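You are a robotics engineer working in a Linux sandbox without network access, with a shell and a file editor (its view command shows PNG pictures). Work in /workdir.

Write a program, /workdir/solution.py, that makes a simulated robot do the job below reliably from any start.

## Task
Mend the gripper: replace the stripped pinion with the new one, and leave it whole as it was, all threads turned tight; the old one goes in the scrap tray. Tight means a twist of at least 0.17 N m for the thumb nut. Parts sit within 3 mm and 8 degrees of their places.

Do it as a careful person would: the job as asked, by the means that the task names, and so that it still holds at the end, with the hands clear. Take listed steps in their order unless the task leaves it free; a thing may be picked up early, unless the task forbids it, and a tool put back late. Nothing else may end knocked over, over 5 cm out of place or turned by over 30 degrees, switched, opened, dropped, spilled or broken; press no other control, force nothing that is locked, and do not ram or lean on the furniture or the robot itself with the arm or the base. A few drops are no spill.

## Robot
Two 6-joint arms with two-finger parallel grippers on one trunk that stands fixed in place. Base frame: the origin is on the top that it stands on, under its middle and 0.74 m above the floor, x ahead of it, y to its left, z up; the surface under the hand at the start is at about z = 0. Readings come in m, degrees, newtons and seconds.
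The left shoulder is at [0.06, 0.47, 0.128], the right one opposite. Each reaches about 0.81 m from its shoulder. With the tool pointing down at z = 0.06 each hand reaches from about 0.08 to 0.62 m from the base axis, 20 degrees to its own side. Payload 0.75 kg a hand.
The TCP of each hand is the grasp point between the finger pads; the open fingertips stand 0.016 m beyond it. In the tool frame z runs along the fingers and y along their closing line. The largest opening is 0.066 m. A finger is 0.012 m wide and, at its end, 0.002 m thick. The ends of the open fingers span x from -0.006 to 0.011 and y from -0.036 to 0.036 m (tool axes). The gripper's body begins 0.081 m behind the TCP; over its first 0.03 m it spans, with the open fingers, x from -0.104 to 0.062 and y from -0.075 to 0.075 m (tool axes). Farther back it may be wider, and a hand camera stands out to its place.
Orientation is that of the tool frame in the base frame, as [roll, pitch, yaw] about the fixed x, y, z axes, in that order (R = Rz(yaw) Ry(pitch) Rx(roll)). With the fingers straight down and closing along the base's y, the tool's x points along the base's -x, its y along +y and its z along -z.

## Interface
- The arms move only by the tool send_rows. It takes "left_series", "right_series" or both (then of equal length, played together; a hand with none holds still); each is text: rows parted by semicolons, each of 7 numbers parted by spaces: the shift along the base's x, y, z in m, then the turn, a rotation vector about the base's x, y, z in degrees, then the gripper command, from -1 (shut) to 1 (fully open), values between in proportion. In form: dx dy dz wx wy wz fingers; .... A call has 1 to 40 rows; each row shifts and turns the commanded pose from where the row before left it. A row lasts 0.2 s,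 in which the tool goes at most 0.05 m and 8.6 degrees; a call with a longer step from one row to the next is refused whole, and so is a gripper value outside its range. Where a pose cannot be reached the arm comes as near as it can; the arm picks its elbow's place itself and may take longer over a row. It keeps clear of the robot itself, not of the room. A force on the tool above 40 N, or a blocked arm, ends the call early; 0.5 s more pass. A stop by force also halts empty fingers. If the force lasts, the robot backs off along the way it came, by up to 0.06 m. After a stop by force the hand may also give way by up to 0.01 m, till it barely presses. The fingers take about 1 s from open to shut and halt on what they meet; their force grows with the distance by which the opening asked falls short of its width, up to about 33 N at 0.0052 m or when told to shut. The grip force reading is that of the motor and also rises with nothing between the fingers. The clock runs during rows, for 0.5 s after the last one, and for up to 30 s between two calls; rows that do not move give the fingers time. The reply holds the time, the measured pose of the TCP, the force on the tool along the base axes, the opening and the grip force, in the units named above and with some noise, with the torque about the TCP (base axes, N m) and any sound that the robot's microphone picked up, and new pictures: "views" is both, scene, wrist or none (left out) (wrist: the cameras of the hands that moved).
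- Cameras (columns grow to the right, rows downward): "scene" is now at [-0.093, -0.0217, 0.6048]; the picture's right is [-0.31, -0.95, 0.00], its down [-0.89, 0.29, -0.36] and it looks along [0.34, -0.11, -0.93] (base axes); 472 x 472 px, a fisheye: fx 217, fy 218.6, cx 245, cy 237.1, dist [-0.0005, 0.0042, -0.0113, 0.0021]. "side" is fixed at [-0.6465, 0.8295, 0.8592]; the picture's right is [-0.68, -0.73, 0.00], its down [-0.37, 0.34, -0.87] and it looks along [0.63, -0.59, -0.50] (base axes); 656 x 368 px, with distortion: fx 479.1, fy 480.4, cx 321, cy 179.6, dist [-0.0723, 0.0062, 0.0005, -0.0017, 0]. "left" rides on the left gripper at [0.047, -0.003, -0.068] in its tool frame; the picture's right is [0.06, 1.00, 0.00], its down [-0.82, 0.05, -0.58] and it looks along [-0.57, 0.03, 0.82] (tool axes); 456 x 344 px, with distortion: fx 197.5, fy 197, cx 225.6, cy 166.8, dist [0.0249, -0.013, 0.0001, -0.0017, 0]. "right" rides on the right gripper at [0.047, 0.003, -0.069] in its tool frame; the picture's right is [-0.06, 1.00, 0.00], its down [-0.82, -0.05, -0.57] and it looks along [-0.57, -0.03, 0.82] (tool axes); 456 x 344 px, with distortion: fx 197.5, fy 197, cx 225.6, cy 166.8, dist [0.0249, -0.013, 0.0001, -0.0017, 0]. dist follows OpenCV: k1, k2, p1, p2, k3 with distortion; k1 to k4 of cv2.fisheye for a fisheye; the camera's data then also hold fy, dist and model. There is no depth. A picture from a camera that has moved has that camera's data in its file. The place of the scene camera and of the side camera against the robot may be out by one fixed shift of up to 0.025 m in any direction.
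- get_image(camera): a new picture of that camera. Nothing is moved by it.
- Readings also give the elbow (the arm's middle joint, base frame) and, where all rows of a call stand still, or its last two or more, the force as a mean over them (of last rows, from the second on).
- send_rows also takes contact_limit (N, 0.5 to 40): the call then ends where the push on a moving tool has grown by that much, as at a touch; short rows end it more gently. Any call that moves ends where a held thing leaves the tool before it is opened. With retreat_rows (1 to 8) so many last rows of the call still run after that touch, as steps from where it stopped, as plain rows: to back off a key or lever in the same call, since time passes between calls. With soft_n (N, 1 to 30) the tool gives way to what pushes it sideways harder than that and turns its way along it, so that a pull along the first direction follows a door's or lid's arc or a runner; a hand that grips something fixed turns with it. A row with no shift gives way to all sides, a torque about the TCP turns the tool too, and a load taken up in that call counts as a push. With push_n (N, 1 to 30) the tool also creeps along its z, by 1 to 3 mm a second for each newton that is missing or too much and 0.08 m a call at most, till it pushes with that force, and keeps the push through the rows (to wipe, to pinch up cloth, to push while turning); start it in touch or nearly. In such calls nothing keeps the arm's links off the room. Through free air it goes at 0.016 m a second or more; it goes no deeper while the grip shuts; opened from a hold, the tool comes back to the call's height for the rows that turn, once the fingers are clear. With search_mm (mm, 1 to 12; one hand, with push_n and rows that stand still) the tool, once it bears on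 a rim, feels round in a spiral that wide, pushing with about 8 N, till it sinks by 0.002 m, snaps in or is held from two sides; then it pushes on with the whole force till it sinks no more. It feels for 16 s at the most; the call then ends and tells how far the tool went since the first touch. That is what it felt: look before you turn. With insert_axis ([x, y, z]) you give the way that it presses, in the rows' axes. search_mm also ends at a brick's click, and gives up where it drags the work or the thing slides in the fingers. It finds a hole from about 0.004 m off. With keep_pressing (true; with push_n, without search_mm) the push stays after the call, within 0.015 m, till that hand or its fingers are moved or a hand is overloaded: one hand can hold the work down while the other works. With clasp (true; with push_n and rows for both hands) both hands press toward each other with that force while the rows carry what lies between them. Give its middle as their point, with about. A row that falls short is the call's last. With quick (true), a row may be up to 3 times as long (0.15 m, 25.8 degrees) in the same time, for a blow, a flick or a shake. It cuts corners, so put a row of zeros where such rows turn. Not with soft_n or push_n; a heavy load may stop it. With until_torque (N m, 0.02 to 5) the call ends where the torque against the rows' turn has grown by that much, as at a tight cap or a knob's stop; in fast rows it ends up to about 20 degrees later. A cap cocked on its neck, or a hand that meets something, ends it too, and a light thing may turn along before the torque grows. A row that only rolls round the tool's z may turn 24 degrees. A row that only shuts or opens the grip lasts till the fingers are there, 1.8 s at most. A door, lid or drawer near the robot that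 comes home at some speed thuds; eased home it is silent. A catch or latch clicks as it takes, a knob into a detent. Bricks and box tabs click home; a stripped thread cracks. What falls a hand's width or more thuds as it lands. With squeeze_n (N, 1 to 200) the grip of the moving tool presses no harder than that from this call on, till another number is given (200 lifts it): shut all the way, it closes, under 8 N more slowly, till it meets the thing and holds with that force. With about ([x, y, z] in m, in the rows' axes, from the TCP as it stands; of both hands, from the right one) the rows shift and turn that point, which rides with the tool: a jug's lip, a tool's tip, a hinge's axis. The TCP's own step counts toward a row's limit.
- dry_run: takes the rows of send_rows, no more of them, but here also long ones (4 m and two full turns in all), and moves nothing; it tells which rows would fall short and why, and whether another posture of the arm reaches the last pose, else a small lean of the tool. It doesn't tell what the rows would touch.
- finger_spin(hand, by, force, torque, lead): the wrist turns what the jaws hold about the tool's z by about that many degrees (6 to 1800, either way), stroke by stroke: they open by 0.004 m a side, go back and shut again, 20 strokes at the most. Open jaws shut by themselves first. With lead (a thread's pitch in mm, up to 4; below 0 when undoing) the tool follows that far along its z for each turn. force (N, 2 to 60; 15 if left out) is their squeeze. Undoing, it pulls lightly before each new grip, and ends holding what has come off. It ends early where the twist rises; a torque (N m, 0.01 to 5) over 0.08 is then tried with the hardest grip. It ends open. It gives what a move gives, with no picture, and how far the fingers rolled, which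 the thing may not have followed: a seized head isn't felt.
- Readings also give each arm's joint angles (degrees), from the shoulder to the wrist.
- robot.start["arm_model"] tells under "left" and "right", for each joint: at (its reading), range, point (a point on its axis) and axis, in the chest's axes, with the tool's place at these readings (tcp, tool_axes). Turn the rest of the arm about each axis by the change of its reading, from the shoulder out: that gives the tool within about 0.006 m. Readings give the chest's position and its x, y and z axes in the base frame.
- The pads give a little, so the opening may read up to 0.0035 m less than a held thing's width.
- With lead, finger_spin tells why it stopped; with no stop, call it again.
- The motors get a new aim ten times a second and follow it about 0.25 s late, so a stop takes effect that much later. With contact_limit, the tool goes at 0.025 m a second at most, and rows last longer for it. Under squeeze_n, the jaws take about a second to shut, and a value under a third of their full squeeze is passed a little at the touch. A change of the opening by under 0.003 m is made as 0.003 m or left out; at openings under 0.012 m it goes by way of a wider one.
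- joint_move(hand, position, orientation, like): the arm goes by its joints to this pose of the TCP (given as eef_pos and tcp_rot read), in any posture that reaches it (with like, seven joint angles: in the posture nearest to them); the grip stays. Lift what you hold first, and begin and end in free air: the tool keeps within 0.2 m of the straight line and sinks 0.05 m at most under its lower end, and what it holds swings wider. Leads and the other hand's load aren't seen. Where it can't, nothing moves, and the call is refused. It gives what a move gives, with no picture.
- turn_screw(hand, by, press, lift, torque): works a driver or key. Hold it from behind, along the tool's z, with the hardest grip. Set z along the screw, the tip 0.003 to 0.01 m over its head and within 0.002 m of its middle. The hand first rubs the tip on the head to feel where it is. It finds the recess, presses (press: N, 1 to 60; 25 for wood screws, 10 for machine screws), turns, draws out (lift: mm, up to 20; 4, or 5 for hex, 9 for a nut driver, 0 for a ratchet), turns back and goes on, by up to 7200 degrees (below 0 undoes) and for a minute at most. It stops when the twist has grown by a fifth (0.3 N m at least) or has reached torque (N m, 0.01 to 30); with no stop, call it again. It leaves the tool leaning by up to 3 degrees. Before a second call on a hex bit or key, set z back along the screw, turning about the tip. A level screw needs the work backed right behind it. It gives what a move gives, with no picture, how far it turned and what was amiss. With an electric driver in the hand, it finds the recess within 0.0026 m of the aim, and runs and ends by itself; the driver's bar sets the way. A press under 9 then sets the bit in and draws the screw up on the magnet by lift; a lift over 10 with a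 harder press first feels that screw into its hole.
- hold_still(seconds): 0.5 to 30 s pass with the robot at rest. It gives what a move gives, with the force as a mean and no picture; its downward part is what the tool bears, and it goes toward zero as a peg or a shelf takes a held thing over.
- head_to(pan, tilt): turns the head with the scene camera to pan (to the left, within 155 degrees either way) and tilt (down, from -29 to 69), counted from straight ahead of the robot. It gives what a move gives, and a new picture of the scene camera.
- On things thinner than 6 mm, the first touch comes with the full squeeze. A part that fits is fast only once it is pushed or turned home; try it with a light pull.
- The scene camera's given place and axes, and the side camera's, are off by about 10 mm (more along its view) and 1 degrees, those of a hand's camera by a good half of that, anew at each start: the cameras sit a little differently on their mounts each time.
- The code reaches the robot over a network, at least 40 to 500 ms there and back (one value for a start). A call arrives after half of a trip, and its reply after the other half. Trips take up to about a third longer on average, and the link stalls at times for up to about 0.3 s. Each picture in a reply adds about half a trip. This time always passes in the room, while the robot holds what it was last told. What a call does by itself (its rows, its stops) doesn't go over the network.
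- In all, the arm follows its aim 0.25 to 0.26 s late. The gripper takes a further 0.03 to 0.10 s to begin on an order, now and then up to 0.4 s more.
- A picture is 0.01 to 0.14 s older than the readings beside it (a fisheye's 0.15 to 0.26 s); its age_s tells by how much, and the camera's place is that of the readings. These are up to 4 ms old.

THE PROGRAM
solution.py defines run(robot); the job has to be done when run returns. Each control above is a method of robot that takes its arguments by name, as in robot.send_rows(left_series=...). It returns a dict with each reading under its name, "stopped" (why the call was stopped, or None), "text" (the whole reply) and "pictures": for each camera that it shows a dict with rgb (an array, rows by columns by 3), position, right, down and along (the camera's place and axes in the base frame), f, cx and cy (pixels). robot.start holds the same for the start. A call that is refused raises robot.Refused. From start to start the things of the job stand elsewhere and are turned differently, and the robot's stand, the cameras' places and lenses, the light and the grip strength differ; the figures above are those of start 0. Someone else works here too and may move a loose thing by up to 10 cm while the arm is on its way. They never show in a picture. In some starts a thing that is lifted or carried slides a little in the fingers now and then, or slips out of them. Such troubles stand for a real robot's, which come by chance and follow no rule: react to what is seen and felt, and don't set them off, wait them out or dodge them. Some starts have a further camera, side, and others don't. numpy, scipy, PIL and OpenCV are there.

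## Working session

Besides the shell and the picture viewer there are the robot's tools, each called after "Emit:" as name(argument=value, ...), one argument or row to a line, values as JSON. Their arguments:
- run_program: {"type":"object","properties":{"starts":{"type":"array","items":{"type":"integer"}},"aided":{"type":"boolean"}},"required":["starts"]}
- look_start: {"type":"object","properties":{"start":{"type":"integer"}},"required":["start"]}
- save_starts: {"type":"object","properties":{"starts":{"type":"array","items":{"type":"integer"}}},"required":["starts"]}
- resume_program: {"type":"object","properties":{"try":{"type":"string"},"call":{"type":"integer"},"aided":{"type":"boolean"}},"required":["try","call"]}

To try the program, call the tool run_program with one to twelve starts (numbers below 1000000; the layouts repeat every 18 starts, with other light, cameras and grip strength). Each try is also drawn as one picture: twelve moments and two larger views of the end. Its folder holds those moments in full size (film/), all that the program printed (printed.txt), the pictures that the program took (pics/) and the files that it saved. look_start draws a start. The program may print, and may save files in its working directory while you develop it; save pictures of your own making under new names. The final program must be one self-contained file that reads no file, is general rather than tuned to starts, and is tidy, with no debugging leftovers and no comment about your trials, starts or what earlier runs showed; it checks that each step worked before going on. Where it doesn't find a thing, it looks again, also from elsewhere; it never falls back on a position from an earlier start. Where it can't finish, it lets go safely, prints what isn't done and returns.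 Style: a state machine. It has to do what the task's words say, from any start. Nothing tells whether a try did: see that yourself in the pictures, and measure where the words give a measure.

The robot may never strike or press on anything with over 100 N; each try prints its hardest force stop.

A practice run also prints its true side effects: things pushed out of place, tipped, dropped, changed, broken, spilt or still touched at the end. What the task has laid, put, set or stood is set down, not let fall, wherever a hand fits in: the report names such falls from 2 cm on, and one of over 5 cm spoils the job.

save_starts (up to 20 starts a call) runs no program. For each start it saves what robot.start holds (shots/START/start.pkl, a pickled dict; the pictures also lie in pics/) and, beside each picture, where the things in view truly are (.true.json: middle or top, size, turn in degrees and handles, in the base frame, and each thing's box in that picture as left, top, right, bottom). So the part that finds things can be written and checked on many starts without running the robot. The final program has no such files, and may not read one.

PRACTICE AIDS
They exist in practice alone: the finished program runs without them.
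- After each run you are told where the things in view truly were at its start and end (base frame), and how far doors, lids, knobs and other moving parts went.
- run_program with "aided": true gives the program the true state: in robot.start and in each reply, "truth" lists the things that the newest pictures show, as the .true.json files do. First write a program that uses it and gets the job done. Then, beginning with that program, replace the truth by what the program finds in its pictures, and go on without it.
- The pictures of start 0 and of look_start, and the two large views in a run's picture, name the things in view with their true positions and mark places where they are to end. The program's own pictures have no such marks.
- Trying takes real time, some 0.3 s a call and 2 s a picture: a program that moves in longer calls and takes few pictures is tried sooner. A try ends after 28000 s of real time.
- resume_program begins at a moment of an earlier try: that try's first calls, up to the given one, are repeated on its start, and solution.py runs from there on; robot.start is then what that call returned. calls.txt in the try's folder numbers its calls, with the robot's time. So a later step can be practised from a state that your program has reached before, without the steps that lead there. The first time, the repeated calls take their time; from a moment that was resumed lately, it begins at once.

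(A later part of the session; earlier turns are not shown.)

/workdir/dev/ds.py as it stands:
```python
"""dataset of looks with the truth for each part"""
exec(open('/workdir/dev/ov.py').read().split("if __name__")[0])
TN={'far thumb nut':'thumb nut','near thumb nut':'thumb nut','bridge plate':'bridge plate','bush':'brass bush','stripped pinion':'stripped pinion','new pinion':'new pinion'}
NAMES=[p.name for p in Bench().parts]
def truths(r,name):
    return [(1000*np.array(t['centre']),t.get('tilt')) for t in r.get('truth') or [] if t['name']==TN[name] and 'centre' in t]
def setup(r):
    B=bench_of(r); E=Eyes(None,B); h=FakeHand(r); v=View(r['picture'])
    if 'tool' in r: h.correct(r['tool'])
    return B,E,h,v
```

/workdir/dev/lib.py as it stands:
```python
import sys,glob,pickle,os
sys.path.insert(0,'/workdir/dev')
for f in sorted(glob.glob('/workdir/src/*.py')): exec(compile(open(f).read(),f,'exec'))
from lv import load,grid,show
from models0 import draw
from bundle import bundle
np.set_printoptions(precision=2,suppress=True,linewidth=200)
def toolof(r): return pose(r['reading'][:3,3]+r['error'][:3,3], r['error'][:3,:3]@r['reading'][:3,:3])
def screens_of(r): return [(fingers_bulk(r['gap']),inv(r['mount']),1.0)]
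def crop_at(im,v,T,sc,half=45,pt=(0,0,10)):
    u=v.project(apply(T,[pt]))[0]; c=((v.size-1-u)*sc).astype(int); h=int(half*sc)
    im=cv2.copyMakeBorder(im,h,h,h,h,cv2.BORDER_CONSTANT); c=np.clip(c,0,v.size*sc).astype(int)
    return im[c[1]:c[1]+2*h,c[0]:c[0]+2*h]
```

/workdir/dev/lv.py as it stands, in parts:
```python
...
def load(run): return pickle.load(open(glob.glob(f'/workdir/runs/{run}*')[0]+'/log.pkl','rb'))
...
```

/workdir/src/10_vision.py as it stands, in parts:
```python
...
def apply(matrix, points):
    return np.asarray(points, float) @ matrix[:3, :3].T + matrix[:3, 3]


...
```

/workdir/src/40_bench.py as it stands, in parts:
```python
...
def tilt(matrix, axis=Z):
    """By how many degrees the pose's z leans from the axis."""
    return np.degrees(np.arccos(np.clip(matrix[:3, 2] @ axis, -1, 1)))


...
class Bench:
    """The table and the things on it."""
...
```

```bash
cd /workdir; cat > dev/c2.py <<'E'
exec(open('/workdir/dev/ds.py').read())
R=pickle.load(open('/workdir/dev/cands0.pkl','rb'))+pickle.load(open('/workdir/dev/cands1.pkl','rb'))
PARTS=Bench().parts
def prep():
  for d in R:
    part=PARTS[d['k']]; tint=np.array(part.tint)
    for c in d['cands']:
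        c['c']=apply(c['P'],part.size[2]/2*Z); c['tilt']=tilt(c['P'])
        ds=[np.linalg.norm((t[0]-c['c'])*(1,1,.5)) for t in d['truth']]
        c['dist']=min(ds,default=999); c['near']=c['dist']<22
        tt=d['truth'][int(np.argmin(ds))][1] if ds else None
        f=(lambda a:min(a,180-a)) if d['k'] in(2,3) else (lambda a:a)
        c['right']=c['near'] and abs(f(tt)-f(c['tilt']))<18
        i,b=c['inner'].astype(float),c['band'].astype(float)
        c['ti'],c['tb']=np.median(i,axis=0),np.median(b,axis=0)
        li,lb=i@tint,b@tint; mid=(np.median(li)+np.median(lb))/2
        c['J']=(li>mid).mean()+(lb<mid).mean()-1; c['con']=np.median(li)-np.median(lb); c['lev']=np.median(li)
        c['miss']=c['count']/c['support']-c['count']; c['range']=np.linalg.norm(c['c']-d['cam'][:3,3])
prep()
if __name__=='__main__':
  for ks in ((0,1),(2,),(3,),(4,),(5,)):
    pos=[];neg=[]
    for d in R:
        if d['k'] not in ks: continue
        p=[c for c in d['cands'] if c['right']]
        if p: pos.append(max(p,key=lambda c:c['support']))
        for pi in set(c['patch'] for c in d['cands']):
            n=[c for c in d['cands'] if c['patch']==pi and c['dist']>30 and c['count']>50]
            if n: neg.append(max(n,key=lambda c:c['support']))
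    print(PARTS[ks[0]].name,len(pos),len(neg))
    for nm,S in (('pos',pos),('neg',neg)):
        if not S: continue
        for k in('support','count','J','con','lev','free'): print('  ',nm,k,np.percentile([c[k] for c in S],[0,5,10,25,50,75,90,95,100]).round(2))
        if nm=='pos': print('   tone',np.percentile([c['ti'] for c in S],[5,50,95],axis=0).round(2).tolist())
E
sleep 330;  tail -n 1 /tmp/c0.txt /tmp/c1.txt; pgrep -f c1.py; python3 dev/c2.py
```

```text
==> /tmp/c0.txt <==
122 84 4 2 2.1

==> /tmp/c1.txt <==
123 86 4 7 1.9
far thumb nut 59 374
   pos support [0.35 0.38 0.43 0.55 0.7  0.82 0.94 0.99 1.  ]
   pos count [ 43.   46.8  55.2 103.  135.  147.  157.2 164.3 209. ]
   pos J [0.08 0.34 0.45 0.83 0.96 1.   1.   1.   1.  ]
   pos con [0.18 0.3  0.39 0.57 0.71 0.85 0.98 1.03 1.1 ]
   pos lev [0.18 0.55 0.64 0.77 0.99 1.11 1.27 1.32 1.56]
   pos free [0.3  0.5  0.67 1.   1.   1.   1.   1.   1.  ]
   tone [[-1.37, -1.34, -1.34], [-1.0, -1.0, -0.97], [-0.54, -0.56, -0.54]]
   neg support [0.3  0.34 0.36 0.44 0.5  0.58 0.65 0.68 0.84]
   neg count [ 51.    56.    62.    72.25  91.5  114.   126.7  140.   161.  ]
   neg J [-0.9  -0.45 -0.29  0.05  0.28  0.49  0.58  0.69  0.94]
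   neg con [-0.78 -0.34 -0.23  0.01  0.16  0.32  0.55  0.65  1.21]
   neg lev [-0.56 -0.18  0.04  0.34  0.57  0.84  1.12  1.26  1.97]
   neg free [0.27 0.53 0.62 0.78 0.99 1.   1.   1.   1.  ]
bridge plate 32 71
   pos support [0.66 0.73 0.75 0.91 0.96 0.97 0.97 0.98 0.98]
   pos count [142.   180.1  209.9  254.25 290.   339.25 346.5  353.95 372.  ]
   pos J [0.86 0.88 0.89 0.97 0.97 0.98 0.98 0.98 1.  ]
   pos con [1.13 1.14 1.15 1.16 1.2  1.23 1.25 1.27 1.28]
   pos lev [1.14 1.15 1.15 1.17 1.21 1.24 1.27 1.29 1.3 ]
   pos free [0.57 0.67 0.87 1.   1.   1.   1.   1.   1.  ]
   tone [[-1.73, -0.96, -0.47], [-1.14, -0.49, 0.01], [-0.78, -0.17, 0.34]]
   neg support [0.31 0.33 0.35 0.38 0.44 0.55 0.72 0.8  0.96]
   neg count [ 51.   62.   65.   90.5 122.  148.5 171.  181.5 214. ]
   neg J [-0.34  0.01  0.23  0.4   0.55  0.66  0.78  0.88  0.96]
   neg con [-0.19  0.    0.02  0.07  0.49  0.53  1.18  1.25  1.53]
   neg lev [-0.23 -0.01  0.01  0.06  0.49  0.56  1.06  1.2   1.28]
   neg free [0.25 0.35 0.37 0.56 0.87 0.99 1.   1.   1.  ]
bush 18 171
   pos support [0.47 0.57 0.62 0.7  0.78 0.87 0.94 0.95 0.97]
   pos count [ 43.    59.15  69.    88.75 106.   118.25 123.1  129.8  140.  ]
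   pos J [0.55 0.67 0.78 0.84 0.89 0.92 0.96 0.99 1.  ]
   pos con [0.51 0.83 0.9  0.96 1.04 1.11 1.15 1.16 1.17]
   pos lev [0.55 0.83 0.9  0.95 1.03 1.09 1.13 1.14 1.17]
   pos free [0.25 0.45 0.51 0.64 1.   1.   1.   1.   1.  ]
   tone [[-0.96, -1.13, -2.08], [-0.6, -0.79, -1.63], [0.46, 0.28, -0.55]]
   neg support [0.32 0.38 0.4  0.54 0.61 0.69 0.81 0.84 0.92]
   neg count [ 51.   55.   58.   69.   87.   89.   99.  103.5 119. ]
   neg J [-0.88 -0.41 -0.06  0.16  0.37  0.54  0.66  0.73  0.81]
   neg con [-0.93 -0.03 -0.01  0.01  0.07  0.3   0.5   0.62  0.92]
   neg lev [-0.96 -0.07 -0.05 -0.01  0.21  0.67  0.91  0.93  1.14]
   neg free [0.54 0.66 0.82 0.98 1.   1.   1.   1.   1.  ]
stripped pinion 25 162
   pos support [0.3  0.32 0.35 0.4  0.45 0.51 0.56 0.62 0.67]
   pos count [ 59.   68.8 103.2 159.  180.  207.  238.6 247.4 250. ]
   pos J [0.26 0.47 0.74 0.91 0.93 0.95 0.97 0.97 0.99]
   pos con [0.08 0.19 0.37 0.39 0.44 0.51 0.55 0.55 0.57]
   pos lev [0.04 0.37 0.38 0.4  0.44 0.51 0.56 0.57 0.8 ]
   pos free [0.4  0.52 0.84 1.   1.   1.   1.   1.   1.  ]
   tone [[-0.87, -1.06, -1.28], [-0.54, -0.77, -1.1], [-0.4, -0.61, -0.87]]
   neg support [0.31 0.34 0.36 0.4  0.46 0.5  0.57 0.6  0.99]
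   neg count [ 53.    81.   107.2  140.5  169.5  203.   218.9  249.85 322.  ]
   neg J [-0.55 -0.22 -0.16 -0.05  0.21  0.45  0.58  0.67  1.  ]
   neg con [-0.88 -0.53 -0.28 -0.03  0.04  0.33  0.62  0.73  0.94]
   neg lev [-0.9  -0.56 -0.22 -0.03  0.1   0.65  0.84  0.9   0.95]
   neg free [0.16 0.55 0.63 0.86 1.   1.   1.   1.   1.  ]
new pinion 64 424
   pos support [0.31 0.54 0.59 0.63 0.7  0.81 0.9  0.92 0.94]
   pos count [157.   206.9  240.3  275.   319.5  340.5  347.7  354.55 363.  ]
   pos J [0.2  0.39 0.49 0.59 0.7  0.76 0.8  0.83 0.95]
   pos con [0.08 0.14 0.15 0.27 0.34 0.41 0.46 0.55 0.6 ]
   pos lev [-0.31 -0.1  -0.04  0.06  0.15  0.23  0.28  0.38  0.44]
   pos free [0.64 0.83 0.95 1.   1.   1.   1.   1.   1.  ]
   tone [[-0.08, -0.1, -0.15], [0.18, 0.15, 0.11], [0.4, 0.38, 0.36]]
   neg support [0.3  0.34 0.36 0.41 0.47 0.52 0.58 0.63 0.99]
   neg count [ 53.    83.   107.   142.   171.5  200.25 229.   244.85 281.  ]
   neg J [-0.58 -0.43 -0.3  -0.13  0.09  0.33  0.55  0.62  1.  ]
   neg con [-0.55 -0.26 -0.16 -0.05  0.04  0.2   0.47  0.7   1.04]
   neg lev [-1.03 -0.54 -0.4  -0.19 -0.02  0.07  0.21  0.26  0.53]
   neg free [0.15 0.45 0.57 0.75 0.92 1.   1.   1.   1.  ]
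```

```bash
cd /workdir; cat > dev/c3.py <<'E'
exec(open('/workdir/dev/c2.py').read().split("if __name__")[0])
def merit(c): return c['support']*max(c['J'],0)
for ks in ((0,1),(2,),(3,),(4,),(5,)):
    print('==',PARTS[ks[0]].name); good=[]
    for d in R:
        if d['k'] not in ks: continue
        C=[c for c in d['cands'] if c['count']>45]
        if not C: continue
        b=max(C,key=merit); p=max([c for c in C if c['right']],key=merit,default=None)
        f=lambda c:'%.2f s%.2f/%d J%.2f t%.0f low%.0f r%.0f fr%.1f %s'%(merit(c),c['support'],c['count'],c['J'],c['tilt'],c['low']-c['place'][2],c['range'],c['free'],c['ti'].round(1))
        if b['right']: good.append(merit(b))
        if b['right'] and merit(b)<.33: print(d['run'],d['n'],'WEAK',f(b))
        if not b['right'] and (merit(b)>.3 or p): print(d['run'],d['n'],'TILT' if b['near'] else 'FALSE d%.0f'%b['dist'],f(b),'| right',p and f(p))
    print(np.sort(good).round(2))
E
python3 dev/c3.py
```

```text
== far thumb nut
112 69 FALSE d106 0.38 s0.52/103 J0.72 t80 low-2 r235 fr1.0 [-1.1 -0.4  0.1] | right None
116 37 TILT 0.50 s0.62/53 J0.81 t67 low-0 r349 fr0.5 [-1.1 -1.  -0.9] | right 0.46 s0.52/69 J0.88 t91 low-0 r346 fr0.6 [-1.1 -1.  -0.9]
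116 77 TILT 0.61 s0.62/48 J0.98 t28 low1 r278 fr0.3 [-0.8 -0.8 -0.8] | right 0.51 s0.51/50 J1.00 t84 low-3 r284 fr0.3 [-0.9 -0.9 -0.8]
118 60 TILT 0.58 s0.58/124 J1.00 t52 low-5 r162 fr1.0 [-1.1 -1.1 -1.1] | right 0.54 s0.54/135 J1.00 t88 low-4 r159 fr1.0 [-1.1 -1.1 -1.1]
118 77 FALSE d160 0.45 s0.65/128 J0.69 t117 low-9 r158 fr1.0 [-0.7 -0.7 -0.6] | right 0.36 s0.41/56 J0.88 t106 low-3 r259 fr1.0 [-0.6 -0.6 -0.6]
120 8 FALSE d68 0.31 s0.41/69 J0.74 t83 low-6 r207 fr0.8 [-0.7 -0.7 -0.6] | right None
120 12 FALSE d222 0.32 s0.60/120 J0.53 t127 low8 r284 fr1.0 [-0.  -1.2 -1.4] | right None
122 36 TILT 0.80 s0.80/119 J0.99 t14 low-1 r240 fr1.0 [-1.1 -1.1 -1.1] | right 0.72 s0.72/142 J1.00 t52 low-6 r245 fr1.0 [-1.1 -1.1 -1.1]
122 58 FALSE d71 0.31 s0.59/89 J0.52 t91 low0 r169 fr0.9 [-0.4 -0.4 -0.3] | right None
122 81 FALSE d127 0.55 s0.59/104 J0.94 t35 low9 r228 fr1.0 [-0.4 -0.6 -0.9] | right 0.14 s0.35/47 J0.41 t58 low1 r254 fr1.0 [-0.9 -0.4  0.1]
113 40 FALSE d250 0.30 s0.59/119 J0.52 t132 low3 r315 fr1.0 [-0.1 -1.4 -1.6] | right None
113 42 FALSE d95 0.37 s0.44/58 J0.83 t61 low1 r266 fr0.5 [-0.2 -0.2 -0.2] | right 0.21 s0.36/52 J0.60 t7 low-1 r135 fr0.7 [-1.5 -1.  -0.7]
113 43 FALSE d94 0.32 s0.39/48 J0.81 t47 low0 r264 fr0.4 [-0.3 -0.3 -0.3] | right None
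113 64 FALSE d156 0.26 s0.45/90 J0.59 t71 low-2 r305 fr1.0 [ 0.  -1.4 -1.6] | right 0.17 s0.39/85 J0.44 t66 low-0 r245 fr1.0 [-0.4 -0.6 -0.6]
113 65 TILT 0.31 s0.44/77 J0.69 t24 low-1 r127 fr1.0 [-0.9 -1.  -0.9] | right 0.20 s0.31/58 J0.67 t53 low-3 r130 fr1.0 [-0.9 -0.9 -0.9]
115 16 FALSE d42 0.41 s0.50/66 J0.82 t43 low-2 r239 fr0.4 [-1.9 -2.  -2.2] | right None
115 18 TILT 0.30 s0.57/60 J0.53 t151 low-1 r261 fr0.5 [-1.5 -1.5 -1.4] | right None
117 13 TILT 0.39 s0.46/55 J0.84 t52 low-1 r217 fr0.5 [-1.7 -1.  -0.6] | right None
117 36 FALSE d30 0.21 s0.40/75 J0.54 t92 low1 r135 fr1.0 [-2.1 -1.3 -0.8] | right 0.10 s0.33/88 J0.31 t143 low1 r168 fr0.9 [-1.5 -1.5 -1.5]
117 37 FALSE d46 0.38 s0.54/95 J0.70 t86 low-5 r168 fr0.9 [-0.8 -0.7 -0.7] | right None
117 65 FALSE d175 0.42 s0.79/161 J0.53 t68 low-5 r270 fr1.0 [-0.3 -1.1 -1.2] | right None
117 76 TILT 0.31 s0.65/101 J0.48 t23 low-9 r186 fr0.8 [-1.3 -1.3 -1.3] | right 0.14 s0.68/168 J0.21 t157 low-2 r177 fr1.0 [-1.3 -1.3 -1.3]
117 85 FALSE d100 0.43 s0.49/96 J0.88 t58 low7 r243 fr1.0 [-0.4 -0.7 -1. ] | right None
119 18 FALSE d28 0.31 s0.54/53 J0.58 t94 low-1 r190 fr0.5 [-1.7 -1.6 -1.7] | right None
119 71 TILT 0.75 s0.76/51 J0.98 t8 low1 r243 fr1.0 [-1. -1. -1.] | right 0.70 s0.70/47 J1.00 t49 low-1 r245 fr1.0 [-1. -1. -1.]
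119 73 TILT 0.72 s0.73/109 J0.98 t15 low-7 r255 fr1.0 [-1.1 -1.1 -1.1] | right 0.67 s0.67/137 J1.00 t53 low-10 r257 fr1.0 [-1.1 -1.1 -1.1]
121 35 TILT 0.95 s1.00/143 J0.95 t7 low-12 r243 fr1.0 [-1.2 -1.2 -1.2] | right 0.71 s0.75/152 J0.95 t177 low-2 r233 fr1.0 [-1.2 -1.2 -1.2]
121 37 TILT 0.87 s0.87/125 J1.00 t6 low-8 r243 fr1.0 [-1.4 -1.4 -1.4] | right 0.68 s0.68/149 J1.00 t178 low-2 r237 fr1.0 [-1.4 -1.4 -1.4]
121 74 TILT 0.82 s0.82/55 J1.00 t42 low1 r306 fr0.3 [-1.1 -1.1 -1.1] | right 0.71 s0.71/70 J1.00 t178 low-1 r313 fr0.3 [-1.1 -1.1 -1.1]
123 15 FALSE d221 0.41 s0.79/147 J0.52 t86 low2 r236 fr1.0 [-0.7 -0.5 -0.3] | right None
123 34 FALSE d65 0.43 s0.55/67 J0.77 t99 low-1 r225 fr0.5 [-1.2 -1.1 -1.1] | right 0.05 s0.34/78 J0.14 t106 low1 r275 fr1.0 [-1.2 -1.2 -1.2]
123 36 FALSE d109 0.43 s0.67/117 J0.63 t135 low-0 r348 fr0.8 [-0.7 -0.7 -0.7] | right 0.28 s0.43/110 J0.64 t95 low-4 r248 fr1.0 [-0.9 -0.9 -0.9]
123 37 WEAK 0.29 s0.49/112 J0.60 t89 low-1 r233 fr1.0 [-1. -1. -1.]
[0.29 0.4  0.42 0.48 0.49 0.5  0.52 0.54 0.56 0.57 0.61 0.61 0.63 0.63 0.64 0.64 0.65 0.68 0.69 0.7  0.7  0.73 0.74 0.74 0.75 0.75 0.79 0.8  0.83 0.83 0.84 0.85 0.87 0.9  0.91 0.93 0.99 0.99 1.
 1.  ]
== bridge plate
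120 6 FALSE d247 0.50 s0.70/134 J0.72 t8 low8 r278 fr1.0 [ 0. -0. -0.] | right None
120 21 FALSE d46 0.43 s0.66/62 J0.65 t28 low0 r239 fr0.3 [-0.6 -0.5 -0.4] | right None
113 43 FALSE d124 0.71 s0.83/122 J0.86 t5 low-5 r322 fr0.4 [-1.4 -0.7 -0.2] | right 0.66 s0.75/234 J0.88 t4 low-12 r171 fr0.7 [-1.2 -0.5 -0. ]
113 89 FALSE d633 0.65 s0.69/103 J0.94 t11 low4 r328 fr0.8 [-0.8 -0.5 -0.2] | right None
115 81 FALSE d141 0.36 s0.71/121 J0.51 t39 low-3 r300 fr0.4 [-0. -0. -0.] | right None
117 36 FALSE d60 0.41 s0.55/81 J0.75 t20 low-3 r198 fr0.5 [-0.4 -0.4 -0.2] | right None
117 74 FALSE d588 0.92 s0.96/125 J0.96 t30 low0 r315 fr0.3 [-0.7 -0.6 -0.4] | right None
119 10 FALSE d146 0.40 s0.72/115 J0.56 t17 low-5 r349 fr0.3 [-1.3 -0.6 -0.1] | right None
119 28 FALSE d265 0.32 s0.47/136 J0.68 t7 low15 r231 fr1.0 [-0.8 -0.6 -0.3] | right None
119 73 FALSE d34 0.68 s0.74/69 J0.91 t19 low8 r166 fr0.7 [-1.2 -0.6 -0. ] | right None
119 89 FALSE d458 0.31 s0.42/147 J0.75 t20 low-1 r302 fr0.9 [-0.8 -0.5 -0.2] | right None
119 98 FALSE d32 0.33 s0.54/62 J0.61 t20 low-10 r337 fr0.4 [-1.7 -1.  -0.6] | right None
123 4 FALSE d232 0.50 s0.64/129 J0.78 t14 low8 r234 fr1.0 [-0.3 -0.2 -0.1] | right None
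123 13 FALSE d237 0.34 s0.38/76 J0.90 t33 low-4 r232 fr1.0 [-0.9 -0.7 -0.4] | right None
123 76 FALSE d539 0.44 s0.56/163 J0.78 t27 low2 r265 fr0.6 [-0.9 -0.6 -0.3] | right None
[0.63 0.67 0.7  0.74 0.76 0.77 0.79 0.8  0.9  0.91 0.92 0.92 0.93 0.93 0.93 0.93 0.93 0.94 0.94 0.94 0.94 0.94 0.94 0.94 0.95 0.95 0.95 0.95 0.95 0.95 0.96]
== bush
112 34 FALSE d999 0.45 s0.61/59 J0.74 t74 low1 r264 fr1.0 [ 0.2 -0.9 -1. ] | right None
112 81 WEAK 0.26 s0.47/62 J0.55 t74 low0 r142 fr0.9 [-0.7 -0.9 -1.8]
112 89 FALSE d371 0.48 s0.76/89 J0.63 t67 low-0 r279 fr0.6 [-0.1 -0.1 -0.1] | right None
116 15 FALSE d999 0.46 s0.64/103 J0.72 t25 low-7 r258 fr1.0 [0.2 0.1 0.1] | right None
116 17 FALSE d183 0.49 s0.70/112 J0.70 t20 low-2 r243 fr1.0 [0.3 0.2 0.2] | right None
118 75 TILT 0.66 s0.73/82 J0.91 t22 low-1 r178 fr0.6 [-0.9 -1.1 -2.1] | right 0.57 s0.64/72 J0.89 t13 low-1 r179 fr0.5 [-1.  -1.2 -2.1]
118 78 FALSE d50 0.67 s0.82/110 J0.81 t56 low-6 r129 fr0.8 [ 0.  -0.  -0.1] | right 0.61 s0.69/77 J0.88 t12 low1 r142 fr0.7 [-0.9 -1.1 -2. ]
120 13 FALSE d999 0.32 s0.68/96 J0.47 t43 low-0 r191 fr1.0 [0.4 0.4 0.3] | right None
120 14 FALSE d999 0.39 s0.56/69 J0.70 t59 low3 r276 fr1.0 [ 0.  -1.1 -1.3] | right None
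120 15 FALSE d999 0.44 s0.79/48 J0.56 t50 low0 r314 fr1.0 [-0.2 -0.2 -0.2] | right None
120 17 FALSE d999 0.37 s0.71/101 J0.52 t48 low1 r170 fr1.0 [0. 0. 0.] | right None
120 32 FALSE d999 0.58 s0.78/111 J0.75 t75 low-1 r254 fr1.0 [ 0.1 -1.1 -1.3] | right None
122 56 FALSE d999 0.65 s0.87/89 J0.74 t97 low-1 r296 fr1.0 [-0.1 -1.1 -1.1] | right None
122 58 FALSE d999 0.32 s0.55/61 J0.57 t92 low-1 r290 fr1.0 [-0.  -0.9 -1. ] | right None
122 59 FALSE d999 0.33 s0.57/60 J0.59 t89 low-1 r297 fr1.0 [-0.  -0.9 -1. ] | right None
122 74 FALSE d999 0.41 s0.75/59 J0.55 t44 low1 r345 fr1.0 [-0.1 -0.1 -0. ] | right None
113 91 FALSE d235 0.47 s0.84/87 J0.56 t65 low-0 r304 fr0.6 [-0.4 -0.3 -0.3] | right None
117 37 FALSE d999 0.50 s0.72/74 J0.70 t62 low-0 r301 fr1.0 [-0.2 -0.9 -0.9] | right None
117 56 FALSE d999 0.32 s0.51/72 J0.63 t59 low1 r279 fr1.0 [-0.  -1.  -1.1] | right None
117 74 TILT 0.65 s0.77/94 J0.85 t20 low2 r174 fr1.0 [-0.7 -0.9 -1.7] | right 0.60 s0.72/91 J0.84 t14 low3 r174 fr1.0 [-0.7 -0.9 -1.7]
117 77 TILT 0.88 s0.89/85 J0.99 t29 low-11 r144 fr0.5 [-0.8 -1.  -2. ] | right 0.73 s0.82/107 J0.90 t3 low-7 r142 fr0.6 [-0.7 -1.  -2. ]
119 15 FALSE d999 0.31 s0.62/79 J0.50 t96 low-0 r121 fr1.0 [-1.1 -1.1 -1.1] | right None
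119 19 FALSE d999 0.39 s0.64/103 J0.60 t17 low-3 r247 fr1.0 [0.4 0.3 0.3] | right None
119 30 FALSE d999 0.31 s0.58/93 J0.53 t76 low-0 r237 fr1.0 [-0.1 -0.1 -0.2] | right None
119 89 FALSE d118 0.32 s0.40/48 J0.78 t89 low1 r132 fr0.7 [-0.6 -0.7 -0.9] | right None
121 37 FALSE d999 0.58 s0.80/70 J0.73 t44 low-1 r179 fr0.7 [-0.3 -0.3 -0.2] | right None
121 74 FALSE d186 0.44 s0.67/57 J0.65 t50 low-1 r309 fr1.0 [-0.2 -1.2 -1.3] | right None
121 83 FALSE d999 0.42 s0.55/89 J0.76 t26 low3 r235 fr1.0 [-0.5 -0.7 -1. ] | right None
123 74 FALSE d282 0.61 s0.78/114 J0.78 t111 low-1 r313 fr1.0 [-0.  -1.3 -1.4] | right None
123 77 TILT 0.74 s0.86/105 J0.85 t18 low-7 r149 fr1.0 [-0.9 -1.  -2. ] | right 0.73 s0.85/105 J0.86 t16 low-7 r149 fr1.0 [-0.9 -1.  -2. ]
123 85 FALSE d408 0.34 s0.54/86 J0.63 t32 low-2 r250 fr1.0 [-0.4 -0.5 -0.7] | right None
[0.26 0.52 0.59 0.67 0.69 0.71 0.71 0.74 0.78 0.79 0.84 0.85 0.97]
== stripped pinion
116 5 FALSE d999 0.75 s0.77/320 J0.97 t1 low-1 r242 fr1.0 [0.3 0.2 0.2] | right None
116 37 FALSE d25 0.21 s0.37/71 J0.57 t11 low-2 r211 fr0.5 [-0.4 -0.7 -0.9] | right 0.18 s0.45/63 J0.41 t2 low-1 r215 fr0.5 [-0.7 -0.8 -1.1]
116 84 WEAK 0.33 s0.45/192 J0.73 t113 low-4 r266 fr1.0 [-0.5 -0.8 -1.1]
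116 87 FALSE d148 0.23 s0.36/143 J0.63 t40 low5 r204 fr0.8 [ 0.1 -1.1 -1.3] | right 0.08 s0.32/135 J0.26 t112 low-1 r144 fr1.0 [-0.2 -1.2 -1.4]
118 16 FALSE d130 0.74 s0.94/240 J0.79 t172 low-3 r251 fr1.0 [0.3 0.2 0.2] | right None
118 86 TILT 0.47 s0.51/127 J0.92 t158 low-2 r183 fr0.9 [-0.5 -0.7 -1. ] | right 0.39 s0.41/168 J0.95 t179 low-3 r185 fr0.9 [-0.5 -0.8 -1.1]
120 23 FALSE d999 0.32 s0.88/76 J0.36 t80 low0 r208 fr0.4 [-0.  -0.1 -0.1] | right None
120 28 FALSE d999 0.59 s0.59/310 J0.99 t1 low-4 r258 fr1.0 [0.2 0.2 0.2] | right None
113 9 FALSE d999 0.99 s0.99/72 J1.00 t74 low-4 r308 fr0.2 [ 0.2 -0.8 -0.9] | right None
115 90 WEAK 0.33 s0.36/92 J0.92 t172 low-4 r241 fr1.0 [-0.6 -0.7 -1. ]
119 13 FALSE d154 0.49 s0.57/264 J0.86 t2 low-0 r293 fr0.9 [0.1 0.1 0. ] | right None
119 71 FALSE d87 0.40 s0.66/172 J0.60 t111 low3 r250 fr0.6 [-0.4 -0.4 -0.5] | right None
119 91 FALSE d244 0.32 s0.51/158 J0.63 t47 low0 r316 fr1.0 [-0.1 -0.1 -0.1] | right None
119 101 WEAK 0.24 s0.30/159 J0.80 t3 low-12 r152 fr1.0 [-0.9 -1.1 -1.2]
121 76 TILT 0.33 s0.40/70 J0.82 t124 low-1 r203 fr0.6 [-0.7 -0.9 -1.2] | right 0.29 s0.39/59 J0.74 t8 low-2 r206 fr0.4 [-0.9 -1.1 -1.3]
121 85 WEAK 0.32 s0.35/121 J0.91 t8 low-11 r240 fr1.0 [-0.5 -0.7 -1. ]
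[0.24 0.32 0.33 0.33 0.35 0.38 0.38 0.4  0.4  0.41 0.45 0.46 0.46 0.47 0.49 0.51 0.51 0.52 0.55 0.6  0.65]
== new pinion
114 6 FALSE d101 0.20 s0.37/67 J0.53 t72 low1 r176 fr0.4 [0. 0. 0.] | right 0.12 s0.59/300 J0.20 t1 low-2 r229 fr0.8 [-0.  -0.1 -0.1]
116 15 FALSE d126 0.31 s0.52/173 J0.60 t84 low4 r182 fr0.7 [0.3 0.3 0.4] | right 0.14 s0.34/119 J0.42 t9 low-3 r250 fr1.0 [ 0.1  0.  -0. ]
116 17 TILT 0.50 s0.82/209 J0.61 t172 low0 r239 fr1.0 [0.2 0.2 0.1] | right 0.44 s0.75/313 J0.60 t1 low2 r239 fr1.0 [0.2 0.2 0.1]
118 17 FALSE d143 0.65 s0.67/190 J0.98 t17 low2 r172 fr0.8 [0.2 0.3 0.3] | right None
120 4 FALSE d183 0.99 s0.99/71 J1.00 t117 low-0 r241 fr0.2 [-0.3 -0.3 -0.3] | right 0.61 s0.87/342 J0.70 t2 low-3 r243 fr1.0 [0.3 0.2 0.2]
120 7 FALSE d228 0.32 s0.56/236 J0.57 t106 low4 r275 fr0.9 [0.3 0.2 0.2] | right None
120 8 FALSE d273 0.34 s0.44/111 J0.77 t68 low-2 r174 fr0.6 [0. 0. 0.] | right None
120 9 FALSE d266 0.96 s0.96/53 J1.00 t111 low-2 r133 fr0.2 [0.1 0.1 0.1] | right None
120 10 FALSE d316 0.32 s0.49/56 J0.66 t54 low-0 r208 fr0.2 [0.1 0.1 0.1] | right 0.27 s0.68/166 J0.40 t1 low-2 r293 fr1.0 [-0.1 -0.1 -0.2]
120 21 TILT 0.52 s0.64/167 J0.81 t160 low-4 r256 fr1.0 [0.1 0.1 0. ] | right 0.44 s0.58/306 J0.76 t0 low-3 r257 fr1.0 [0.1 0.1 0. ]
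120 27 FALSE d221 0.75 s0.91/81 J0.82 t107 low2 r325 fr0.3 [0.2 0.1 0.1] | right None
122 5 WEAK 0.29 s0.66/328 J0.43 t1 low2 r119 fr1.0 [ 0.  0. -0.]
122 34 FALSE d125 0.39 s0.57/159 J0.68 t45 low0 r333 fr1.0 [0.1 0.1 0.1] | right None
113 6 TILT 0.45 s0.69/178 J0.65 t165 low-5 r254 fr1.0 [0.1 0.1 0. ] | right 0.38 s0.60/327 J0.63 t2 low-3 r254 fr1.0 [0.1 0.  0. ]
113 8 FALSE d205 0.58 s0.86/83 J0.68 t107 low1 r331 fr0.4 [ 0.1 -0.  -0. ] | right 0.10 s0.31/153 J0.32 t12 low1 r283 fr0.7 [0.1 0.  0. ]
113 9 FALSE d76 0.52 s0.72/65 J0.72 t116 low-0 r216 fr0.3 [0. 0. 0.] | right None
113 11 WEAK 0.32 s0.65/322 J0.49 t4 low1 r168 fr1.0 [-0.3 -0.3 -0.3]
115 5 WEAK 0.31 s0.62/306 J0.50 t1 low1 r128 fr1.0 [ 0. -0. -0.]
115 18 TILT 0.64 s0.79/203 J0.81 t170 low-3 r241 fr1.0 [0.3 0.2 0.2] | right 0.59 s0.75/348 J0.79 t2 low1 r239 fr1.0 [0.3 0.2 0.2]
115 19 FALSE d173 0.41 s0.51/46 J0.81 t103 low1 r208 fr0.2 [-0.5 -0.5 -0.5] | right 0.34 s0.60/299 J0.58 t1 low2 r129 fr1.0 [0.1 0.1 0. ]
117 16 TILT 0.60 s0.70/174 J0.86 t159 low-7 r143 fr1.0 [0.2 0.1 0.1] | right 0.54 s0.73/302 J0.75 t179 low-1 r138 fr1.0 [0.2 0.1 0.1]
117 83 FALSE d233 0.33 s0.46/125 J0.70 t74 low-1 r240 fr1.0 [-0.2 -0.2 -0.1] | right None
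119 13 WEAK 0.23 s0.56/264 J0.41 t0 low-4 r298 fr0.9 [0.1 0.1 0. ]
119 19 TILT 0.53 s0.71/196 J0.74 t163 low-5 r245 fr1.0 [0.3 0.3 0.3] | right 0.48 s0.64/344 J0.75 t1 low-5 r248 fr1.0 [0.3 0.3 0.2]
121 35 FALSE d221 0.50 s0.74/54 J0.67 t112 low-1 r180 fr0.3 [0.1 0.1 0.1] | right None
123 4 TILT 0.60 s0.84/223 J0.71 t171 low-3 r241 fr1.0 [0.2 0.2 0.2] | right 0.56 s0.77/334 J0.73 t2 low-2 r241 fr1.0 [0.3 0.2 0.2]
123 13 TILT 0.56 s0.73/186 J0.77 t168 low-3 r241 fr1.0 [ 0.  0. -0.] | right 0.53 s0.69/355 J0.77 t3 low-0 r239 fr1.0 [ 0.  0. -0.]
123 15 TILT 0.52 s0.85/221 J0.61 t174 low-2 r237 fr1.0 [0.2 0.1 0.1] | right 0.51 s0.82/323 J0.63 t2 low-0 r235 fr1.0 [0.2 0.1 0.1]
123 16 TILT 0.37 s0.55/132 J0.68 t163 low-7 r133 fr1.0 [0.2 0.2 0.2] | right 0.36 s0.63/316 J0.58 t2 low4 r124 fr1.0 [0.2 0.2 0.1]
[0.23 0.29 0.31 0.32 0.33 0.34 0.35 0.37 0.39 0.39 0.39 0.4  0.41 0.42 0.42 0.43 0.43 0.44 0.44 0.45 0.46 0.46 0.5  0.51 0.51 0.51 0.53 0.53 0.55 0.56 0.58 0.58 0.61 0.61 0.63 0.63 0.64 0.65 0.66
 0.66 0.67 0.68 0.69 0.69 0.73 0.74 0.76 0.79]
```

```bash
cd /workdir; cat > dev/c3.py <<'E'
exec(open('/workdir/dev/c2.py').read().split("if __name__")[0])
HUE={0:(0,0),1:(0,0),2:(-.68,-.5),3:(.19,.87),4:(.22,.31),5:(.03,.04)}
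RESTS={0:(0,57,90,180),2:(0,),3:(0,90,180),4:(0,121,180)}; RESTS[1]=RESTS[0]; RESTS[5]=RESTS[4]
LAM,ST,SZ=[float(a) for a in sys.argv[1:4]]; V=len(sys.argv)>4
def hue(c,k): return np.linalg.norm(-np.diff(c['ti'])-HUE[k])
def merit(c,k):
    dt=min(abs(c['tilt']-t) for t in RESTS[k]); dz=c['low']-c['place'][2]
    if c['place'][2]>0: dt=min(dt,ST*.7); dz*=.5
    return (c['count']-LAM*c['miss'])*max(c['J'],0)/(1+(dt/ST)**2+(dz/SZ)**2)
for ks in ((0,1),(2,),(3,),(4,),(5,)):
    good=[];bad=[];tl=[];H=[];missed=0
    for d in R:
        k=d['k']
        if k not in ks: continue
        H+=[hue(c,k) for c in d['cands'] if c['right'] and c['J']>.6]
        C=[c for c in d['cands'] if c['count']>45 and hue(c,k)<.2 and c['free']>.5]
        if not C: continue
        b=max(C,key=lambda c:merit(c,k)); p=max([c for c in C if c['right']],key=lambda c:merit(c,k),default=None)
        f=lambda c:'%.0f s%.2f/%d J%.2f t%.0f g%.0f low%.0f r%.0f fr%.1f %s'%(merit(c,k),c['support'],c['count'],c['J'],c['tilt'],c['place'][2],c['low']-c['place'][2],c['range'],c['free'],c['ti'].round(1))
        (good if b['right'] else tl if b['near'] else bad).append(merit(b,k))
        if V and b['right'] and merit(b,k)<40: print(d['run'],d['n'],'WEAK',f(b))
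        if V and not b['right'] and (merit(b,k)>(70 if k>3 else 35) or p): print(d['run'],d['n'],'TILT' if b['near'] else 'FALSE d%.0f'%b['dist'],f(b),'| right',p and f(p))
    print('==',PARTS[ks[0]].name,'good',len(good),np.percentile(good,[0,10,50]).round(),'tilt',len(tl),'false',np.sort(bad)[::-1][:6].round(),'hue',np.percentile(H,[50,90,97]).round(2))
E
for a in "0 10 10" "0.3 10 10" "0.5 10 10" "0.3 20 15" "0.3 15 30"; do echo $a; python3 dev/c3.py $a; done; python3 dev/c3.py 0.3 15 15 v
```

```text
0 10 10
== far thumb nut good 46 [ 33.  60. 103.] tilt 4 false [55. 52. 46. 46. 44. 42.] hue [0.02 0.03 0.04]
== bridge plate good 31 [ 61. 136. 229.] tilt 1 false [96. 52. 38. 22.] hue [0.06 0.14 0.23]
== bush good 14 [23. 42. 68.] tilt 3 false [] hue [0.12 0.2  0.43]
== stripped pinion good 21 [ 50.  71. 146.] tilt 3 false [60. 46. 32.] hue [0.06 0.09 0.1 ]
== new pinion good 60 [ 57. 137. 195.] tilt 2 false [125.  90.  85.  70.  69.  66.] hue [0.01 0.03 0.03]
0.3 10 10
== far thumb nut good 47 [11. 49. 94.] tilt 3 false [43. 41. 36. 36. 34. 31.] hue [0.02 0.03 0.04]
== bridge plate good 31 [ 54. 115. 222.] tilt 2 false [67. 37. 11.] hue [0.06 0.14 0.23]
== bush good 14 [15. 39. 62.] tilt 3 false [] hue [0.12 0.2  0.43]
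== stripped pinion good 21 [15. 30. 90.] tilt 3 false [28. 23. 15.] hue [0.06 0.09 0.1 ]
== new pinion good 61 [ 19. 115. 164.] tilt 1 false [106.  60.  53.  52.  51.  49.] hue [0.01 0.03 0.03]
0.5 10 10
== far thumb nut good 46 [23. 42. 93.] tilt 4 false [38. 32. 30. 29. 29. 24.] hue [0.02 0.03 0.04]
== bridge plate good 31 [ 49. 100. 221.] tilt 3 false [47. 28.] hue [0.06 0.14 0.23]
== bush good 14 [10. 33. 60.] tilt 3 false [] hue [0.12 0.2  0.43]
== stripped pinion good 22 [-7.  7. 50.] tilt 2 false [10.  6.  4.] hue [0.06 0.09 0.1 ]
== new pinion good 62 [ 16.  98. 146.] tilt 0 false [93. 45. 45. 41. 36. 35.] hue [0.01 0.03 0.03]
0.3 20 15
== far thumb nut good 46 [ 38.  57. 113.] tilt 4 false [48. 46. 46. 46. 39. 36.] hue [0.02 0.03 0.04]
== bridge plate good 31 [ 76. 140. 257.] tilt 2 false [75. 37. 12.] hue [0.06 0.14 0.23]
== bush good 15 [15. 47. 73.] tilt 2 false [] hue [0.12 0.2  0.43]
== stripped pinion good 21 [ 24.  40. 105.] tilt 3 false [28. 23. 15.] hue [0.06 0.09 0.1 ]
== new pinion good 62 [ 47. 119. 177.] tilt 0 false [106.  62.  60.  59.  53.  53.] hue [0.01 0.03 0.03]
0.3 15 30
== far thumb nut good 46 [ 12.  57. 115.] tilt 4 false [49. 46. 46. 44. 36. 36.] hue [0.02 0.03 0.04]
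== bridge plate good 31 [ 80. 152. 275.] tilt 2 false [79. 37. 12.] hue [0.06 0.14 0.23]
== bush good 14 [15. 51. 78.] tilt 3 false [] hue [0.12 0.2  0.43]
== stripped pinion good 21 [ 31.  47. 104.] tilt 3 false [28. 23. 15.] hue [0.06 0.09 0.1 ]
== new pinion good 62 [ 37. 119. 174.] tilt 0 false [107.  60.  55.  54.  54.  52.] hue [0.01 0.03 0.03]
112 71 TILT 35 s0.45/93 J0.61 t93 g0 low-1 r266 fr1.0 [-0.4 -0.4 -0.4] | right 34 s0.63/58 J0.91 t8 g0 low-1 r268 fr1.0 [-0.6 -0.7 -0.7]
118 77 FALSE d160 46 s0.65/128 J0.69 t117 g114 low-9 r158 fr1.0 [-0.7 -0.7 -0.6] | right 13 s0.41/56 J0.88 t106 g0 low-3 r259 fr1.0 [-0.6 -0.6 -0.6]
122 58 FALSE d71 36 s0.59/89 J0.52 t91 g76 low0 r169 fr0.9 [-0.4 -0.4 -0.3] | right None
113 64 FALSE d181 18 s0.57/118 J0.27 t67 g0 low-0 r270 fr1.0 [-1.4 -1.3 -1.3] | right 2 s0.30/63 J0.23 t72 g0 low-1 r246 fr1.0 [-0.4 -0.6 -0.6]
113 65 WEAK 12 s0.31/59 J0.63 t61 g0 low-0 r128 fr1.0 [-0.9 -1.  -0.9]
115 18 FALSE d117 44 s0.58/135 J0.52 t50 g0 low3 r305 fr1.0 [-1.5 -1.4 -1.3] | right None
117 36 FALSE d83 22 s0.55/108 J0.35 t64 g76 low5 r189 fr0.8 [-0.4 -0.3 -0.3] | right 7 s0.33/88 J0.31 t143 g76 low1 r168 fr0.9 [-1.5 -1.5 -1.5]
117 37 FALSE d46 45 s0.54/95 J0.70 t86 g76 low-5 r168 fr0.9 [-0.8 -0.7 -0.7] | right None
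117 76 TILT 31 s0.47/83 J0.60 t56 g76 low-7 r187 fr0.7 [-1.3 -1.3 -1.3] | right 20 s0.68/168 J0.21 t157 g76 low-2 r177 fr1.0 [-1.3 -1.3 -1.3]
119 18 FALSE d127 36 s0.49/99 J0.63 t63 g0 low-1 r263 fr1.0 [-0.1 -0.1 -0.1] | right None
119 71 FALSE d99 42 s0.61/118 J0.58 t82 g76 low-7 r209 fr0.7 [-0.2 -0.2 -0.1] | right 32 s0.70/47 J1.00 t49 g0 low-1 r245 fr1.0 [-1. -1. -1.]
123 34 FALSE d65 17 s0.41/61 J0.65 t81 g76 low0 r225 fr0.5 [-1.1 -1.  -1. ] | right 7 s0.59/126 J0.08 t89 g0 low-4 r286 fr1.0 [-1.3 -1.3 -1.2]
123 36 TILT 38 s0.51/107 J0.65 t52 g0 low-6 r252 fr1.0 [-1. -1. -1.] | right 36 s0.43/110 J0.64 t95 g0 low-4 r248 fr1.0 [-0.9 -0.9 -0.9]
== far thumb nut good 46 [ 12.  57. 113.] tilt 4 false [46. 45. 44. 42. 36. 36.] hue [0.02 0.03 0.04]
122 65 TILT 38 s0.58/228 J0.74 t23 g0 low-3 r229 fr1.0 [-1.  -0.5 -0.1] | right None
117 36 FALSE d30 74 s0.50/164 J0.72 t2 g114 low-9 r161 fr0.7 [-1.7 -1.  -0.5] | right None
119 10 FALSE d43 37 s0.52/149 J0.52 t30 g76 low1 r213 fr0.6 [-1.3 -0.6 -0.1] | right None
119 73 TILT 39 s0.95/125 J0.50 t49 g114 low-9 r177 fr0.7 [-1.2 -0.6 -0. ] | right None
== bridge plate good 31 [ 68. 137. 253.] tilt 2 false [74. 37. 12.] hue [0.06 0.14 0.23]
112 81 WEAK 15 s0.47/62 J0.55 t74 g76 low0 r142 fr0.9 [-0.7 -0.9 -1.8]
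118 75 TILT 44 s0.73/82 J0.91 t22 g76 low-1 r178 fr0.6 [-0.9 -1.1 -2.1] | right 36 s0.64/72 J0.89 t13 g76 low-1 r179 fr0.5 [-1.  -1.2 -2.1]
118 78 TILT 39 s0.62/100 J0.72 t47 g76 low2 r139 fr0.9 [-0.9 -1.  -1.9] | right 39 s0.69/77 J0.88 t12 g76 low1 r142 fr0.7 [-0.9 -1.1 -2. ]
117 76 TILT 60 s0.87/117 J0.84 t23 g76 low-9 r178 fr0.9 [-0.8 -1.  -2. ] | right None
== bush good 14 [15. 50. 74.] tilt 3 false [] hue [0.12 0.2  0.43]
116 37 FALSE d23 15 s0.36/69 J0.47 t1 g76 low0 r212 fr0.5 [-0.6 -0.7 -0.9] | right 14 s0.36/71 J0.43 t1 g76 low1 r213 fr0.5 [-0.6 -0.7 -1. ]
118 87 TILT 63 s0.55/137 J0.95 t156 g76 low-8 r142 fr0.8 [-0.6 -0.9 -1.2] | right 61 s0.62/122 J0.95 t163 g76 low-8 r142 fr0.8 [-0.6 -0.9 -1.2]
115 90 WEAK 30 s0.36/91 J0.92 t173 g0 low-4 r241 fr1.0 [-0.5 -0.7 -1. ]
119 101 WEAK 23 s0.30/159 J0.80 t3 g0 low-12 r152 fr1.0 [-0.9 -1.1 -1.2]
121 85 WEAK 39 s0.34/134 J0.92 t2 g0 low-8 r239 fr1.0 [-0.5 -0.7 -1. ]
== stripped pinion good 21 [ 23.  39. 102.] tilt 3 false [28. 23. 15.] hue [0.06 0.09 0.1 ]
116 15 FALSE d126 50 s0.51/177 J0.59 t84 g76 low4 r182 fr0.7 [0.3 0.3 0.4] | right 15 s0.34/119 J0.42 t9 g0 low-3 r250 fr1.0 [ 0.1  0.  -0. ]
118 17 FALSE d143 106 s0.66/191 J0.98 t17 g114 low2 r171 fr0.8 [0.2 0.3 0.3] | right None
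113 8 FALSE d84 53 s0.55/191 J0.56 t71 g76 low4 r176 fr0.7 [-0.4 -0.4 -0.4] | right 10 s0.31/157 J0.30 t12 g0 low1 r283 fr0.7 [0.1 0.  0. ]
117 4 WEAK 37 s0.63/320 J0.66 t29 g0 low-0 r244 fr1.0 [0.1 0.1 0. ]
117 5 WEAK 37 s0.71/340 J0.63 t30 g0 low-0 r137 fr1.0 [0.1 0.1 0.1]
== new pinion good 62 [ 37. 118. 174.] tilt 0 false [106.  60.  55.  53.  53.  52.] hue [0.01 0.03 0.03]
```

```bash
cd /workdir; python3 dev/ov.py 019_start118 3 1 0 16 17 77; cp /tmp/m.png /tmp/a.png; python3 dev/ov.py 019_start113 3 1 0 8 64 65; cp /tmp/m.png /tmp/b.png; python3 dev/ov.py 019_start117 3 1 0 5 36 37; python3 -c "
import cv2,numpy as np
cv2.imwrite('/tmp/m.png',np.vstack([cv2.imread(f) for f in('/tmp/a.png','/tmp/b.png','/tmp/m.png')]))"; grep -A1 "look 17 " runs/019_start118/log.txt
```

```text
  look 17 left t 196.8
    truth [('new pinio', [107, 52, 10], 36.0, 180), ('brass bus', [140, -70, 100], -90.0, 0), ('bridge pl', [140, -70, 110], -90.0, 0), ('thumb nut', [104, -70, 124], -90.0, 0), ('thumb nut', [176, -70, 124], -90.0, 0), ('stripped ', [140, -70, 84], -90.0, 0)]
```

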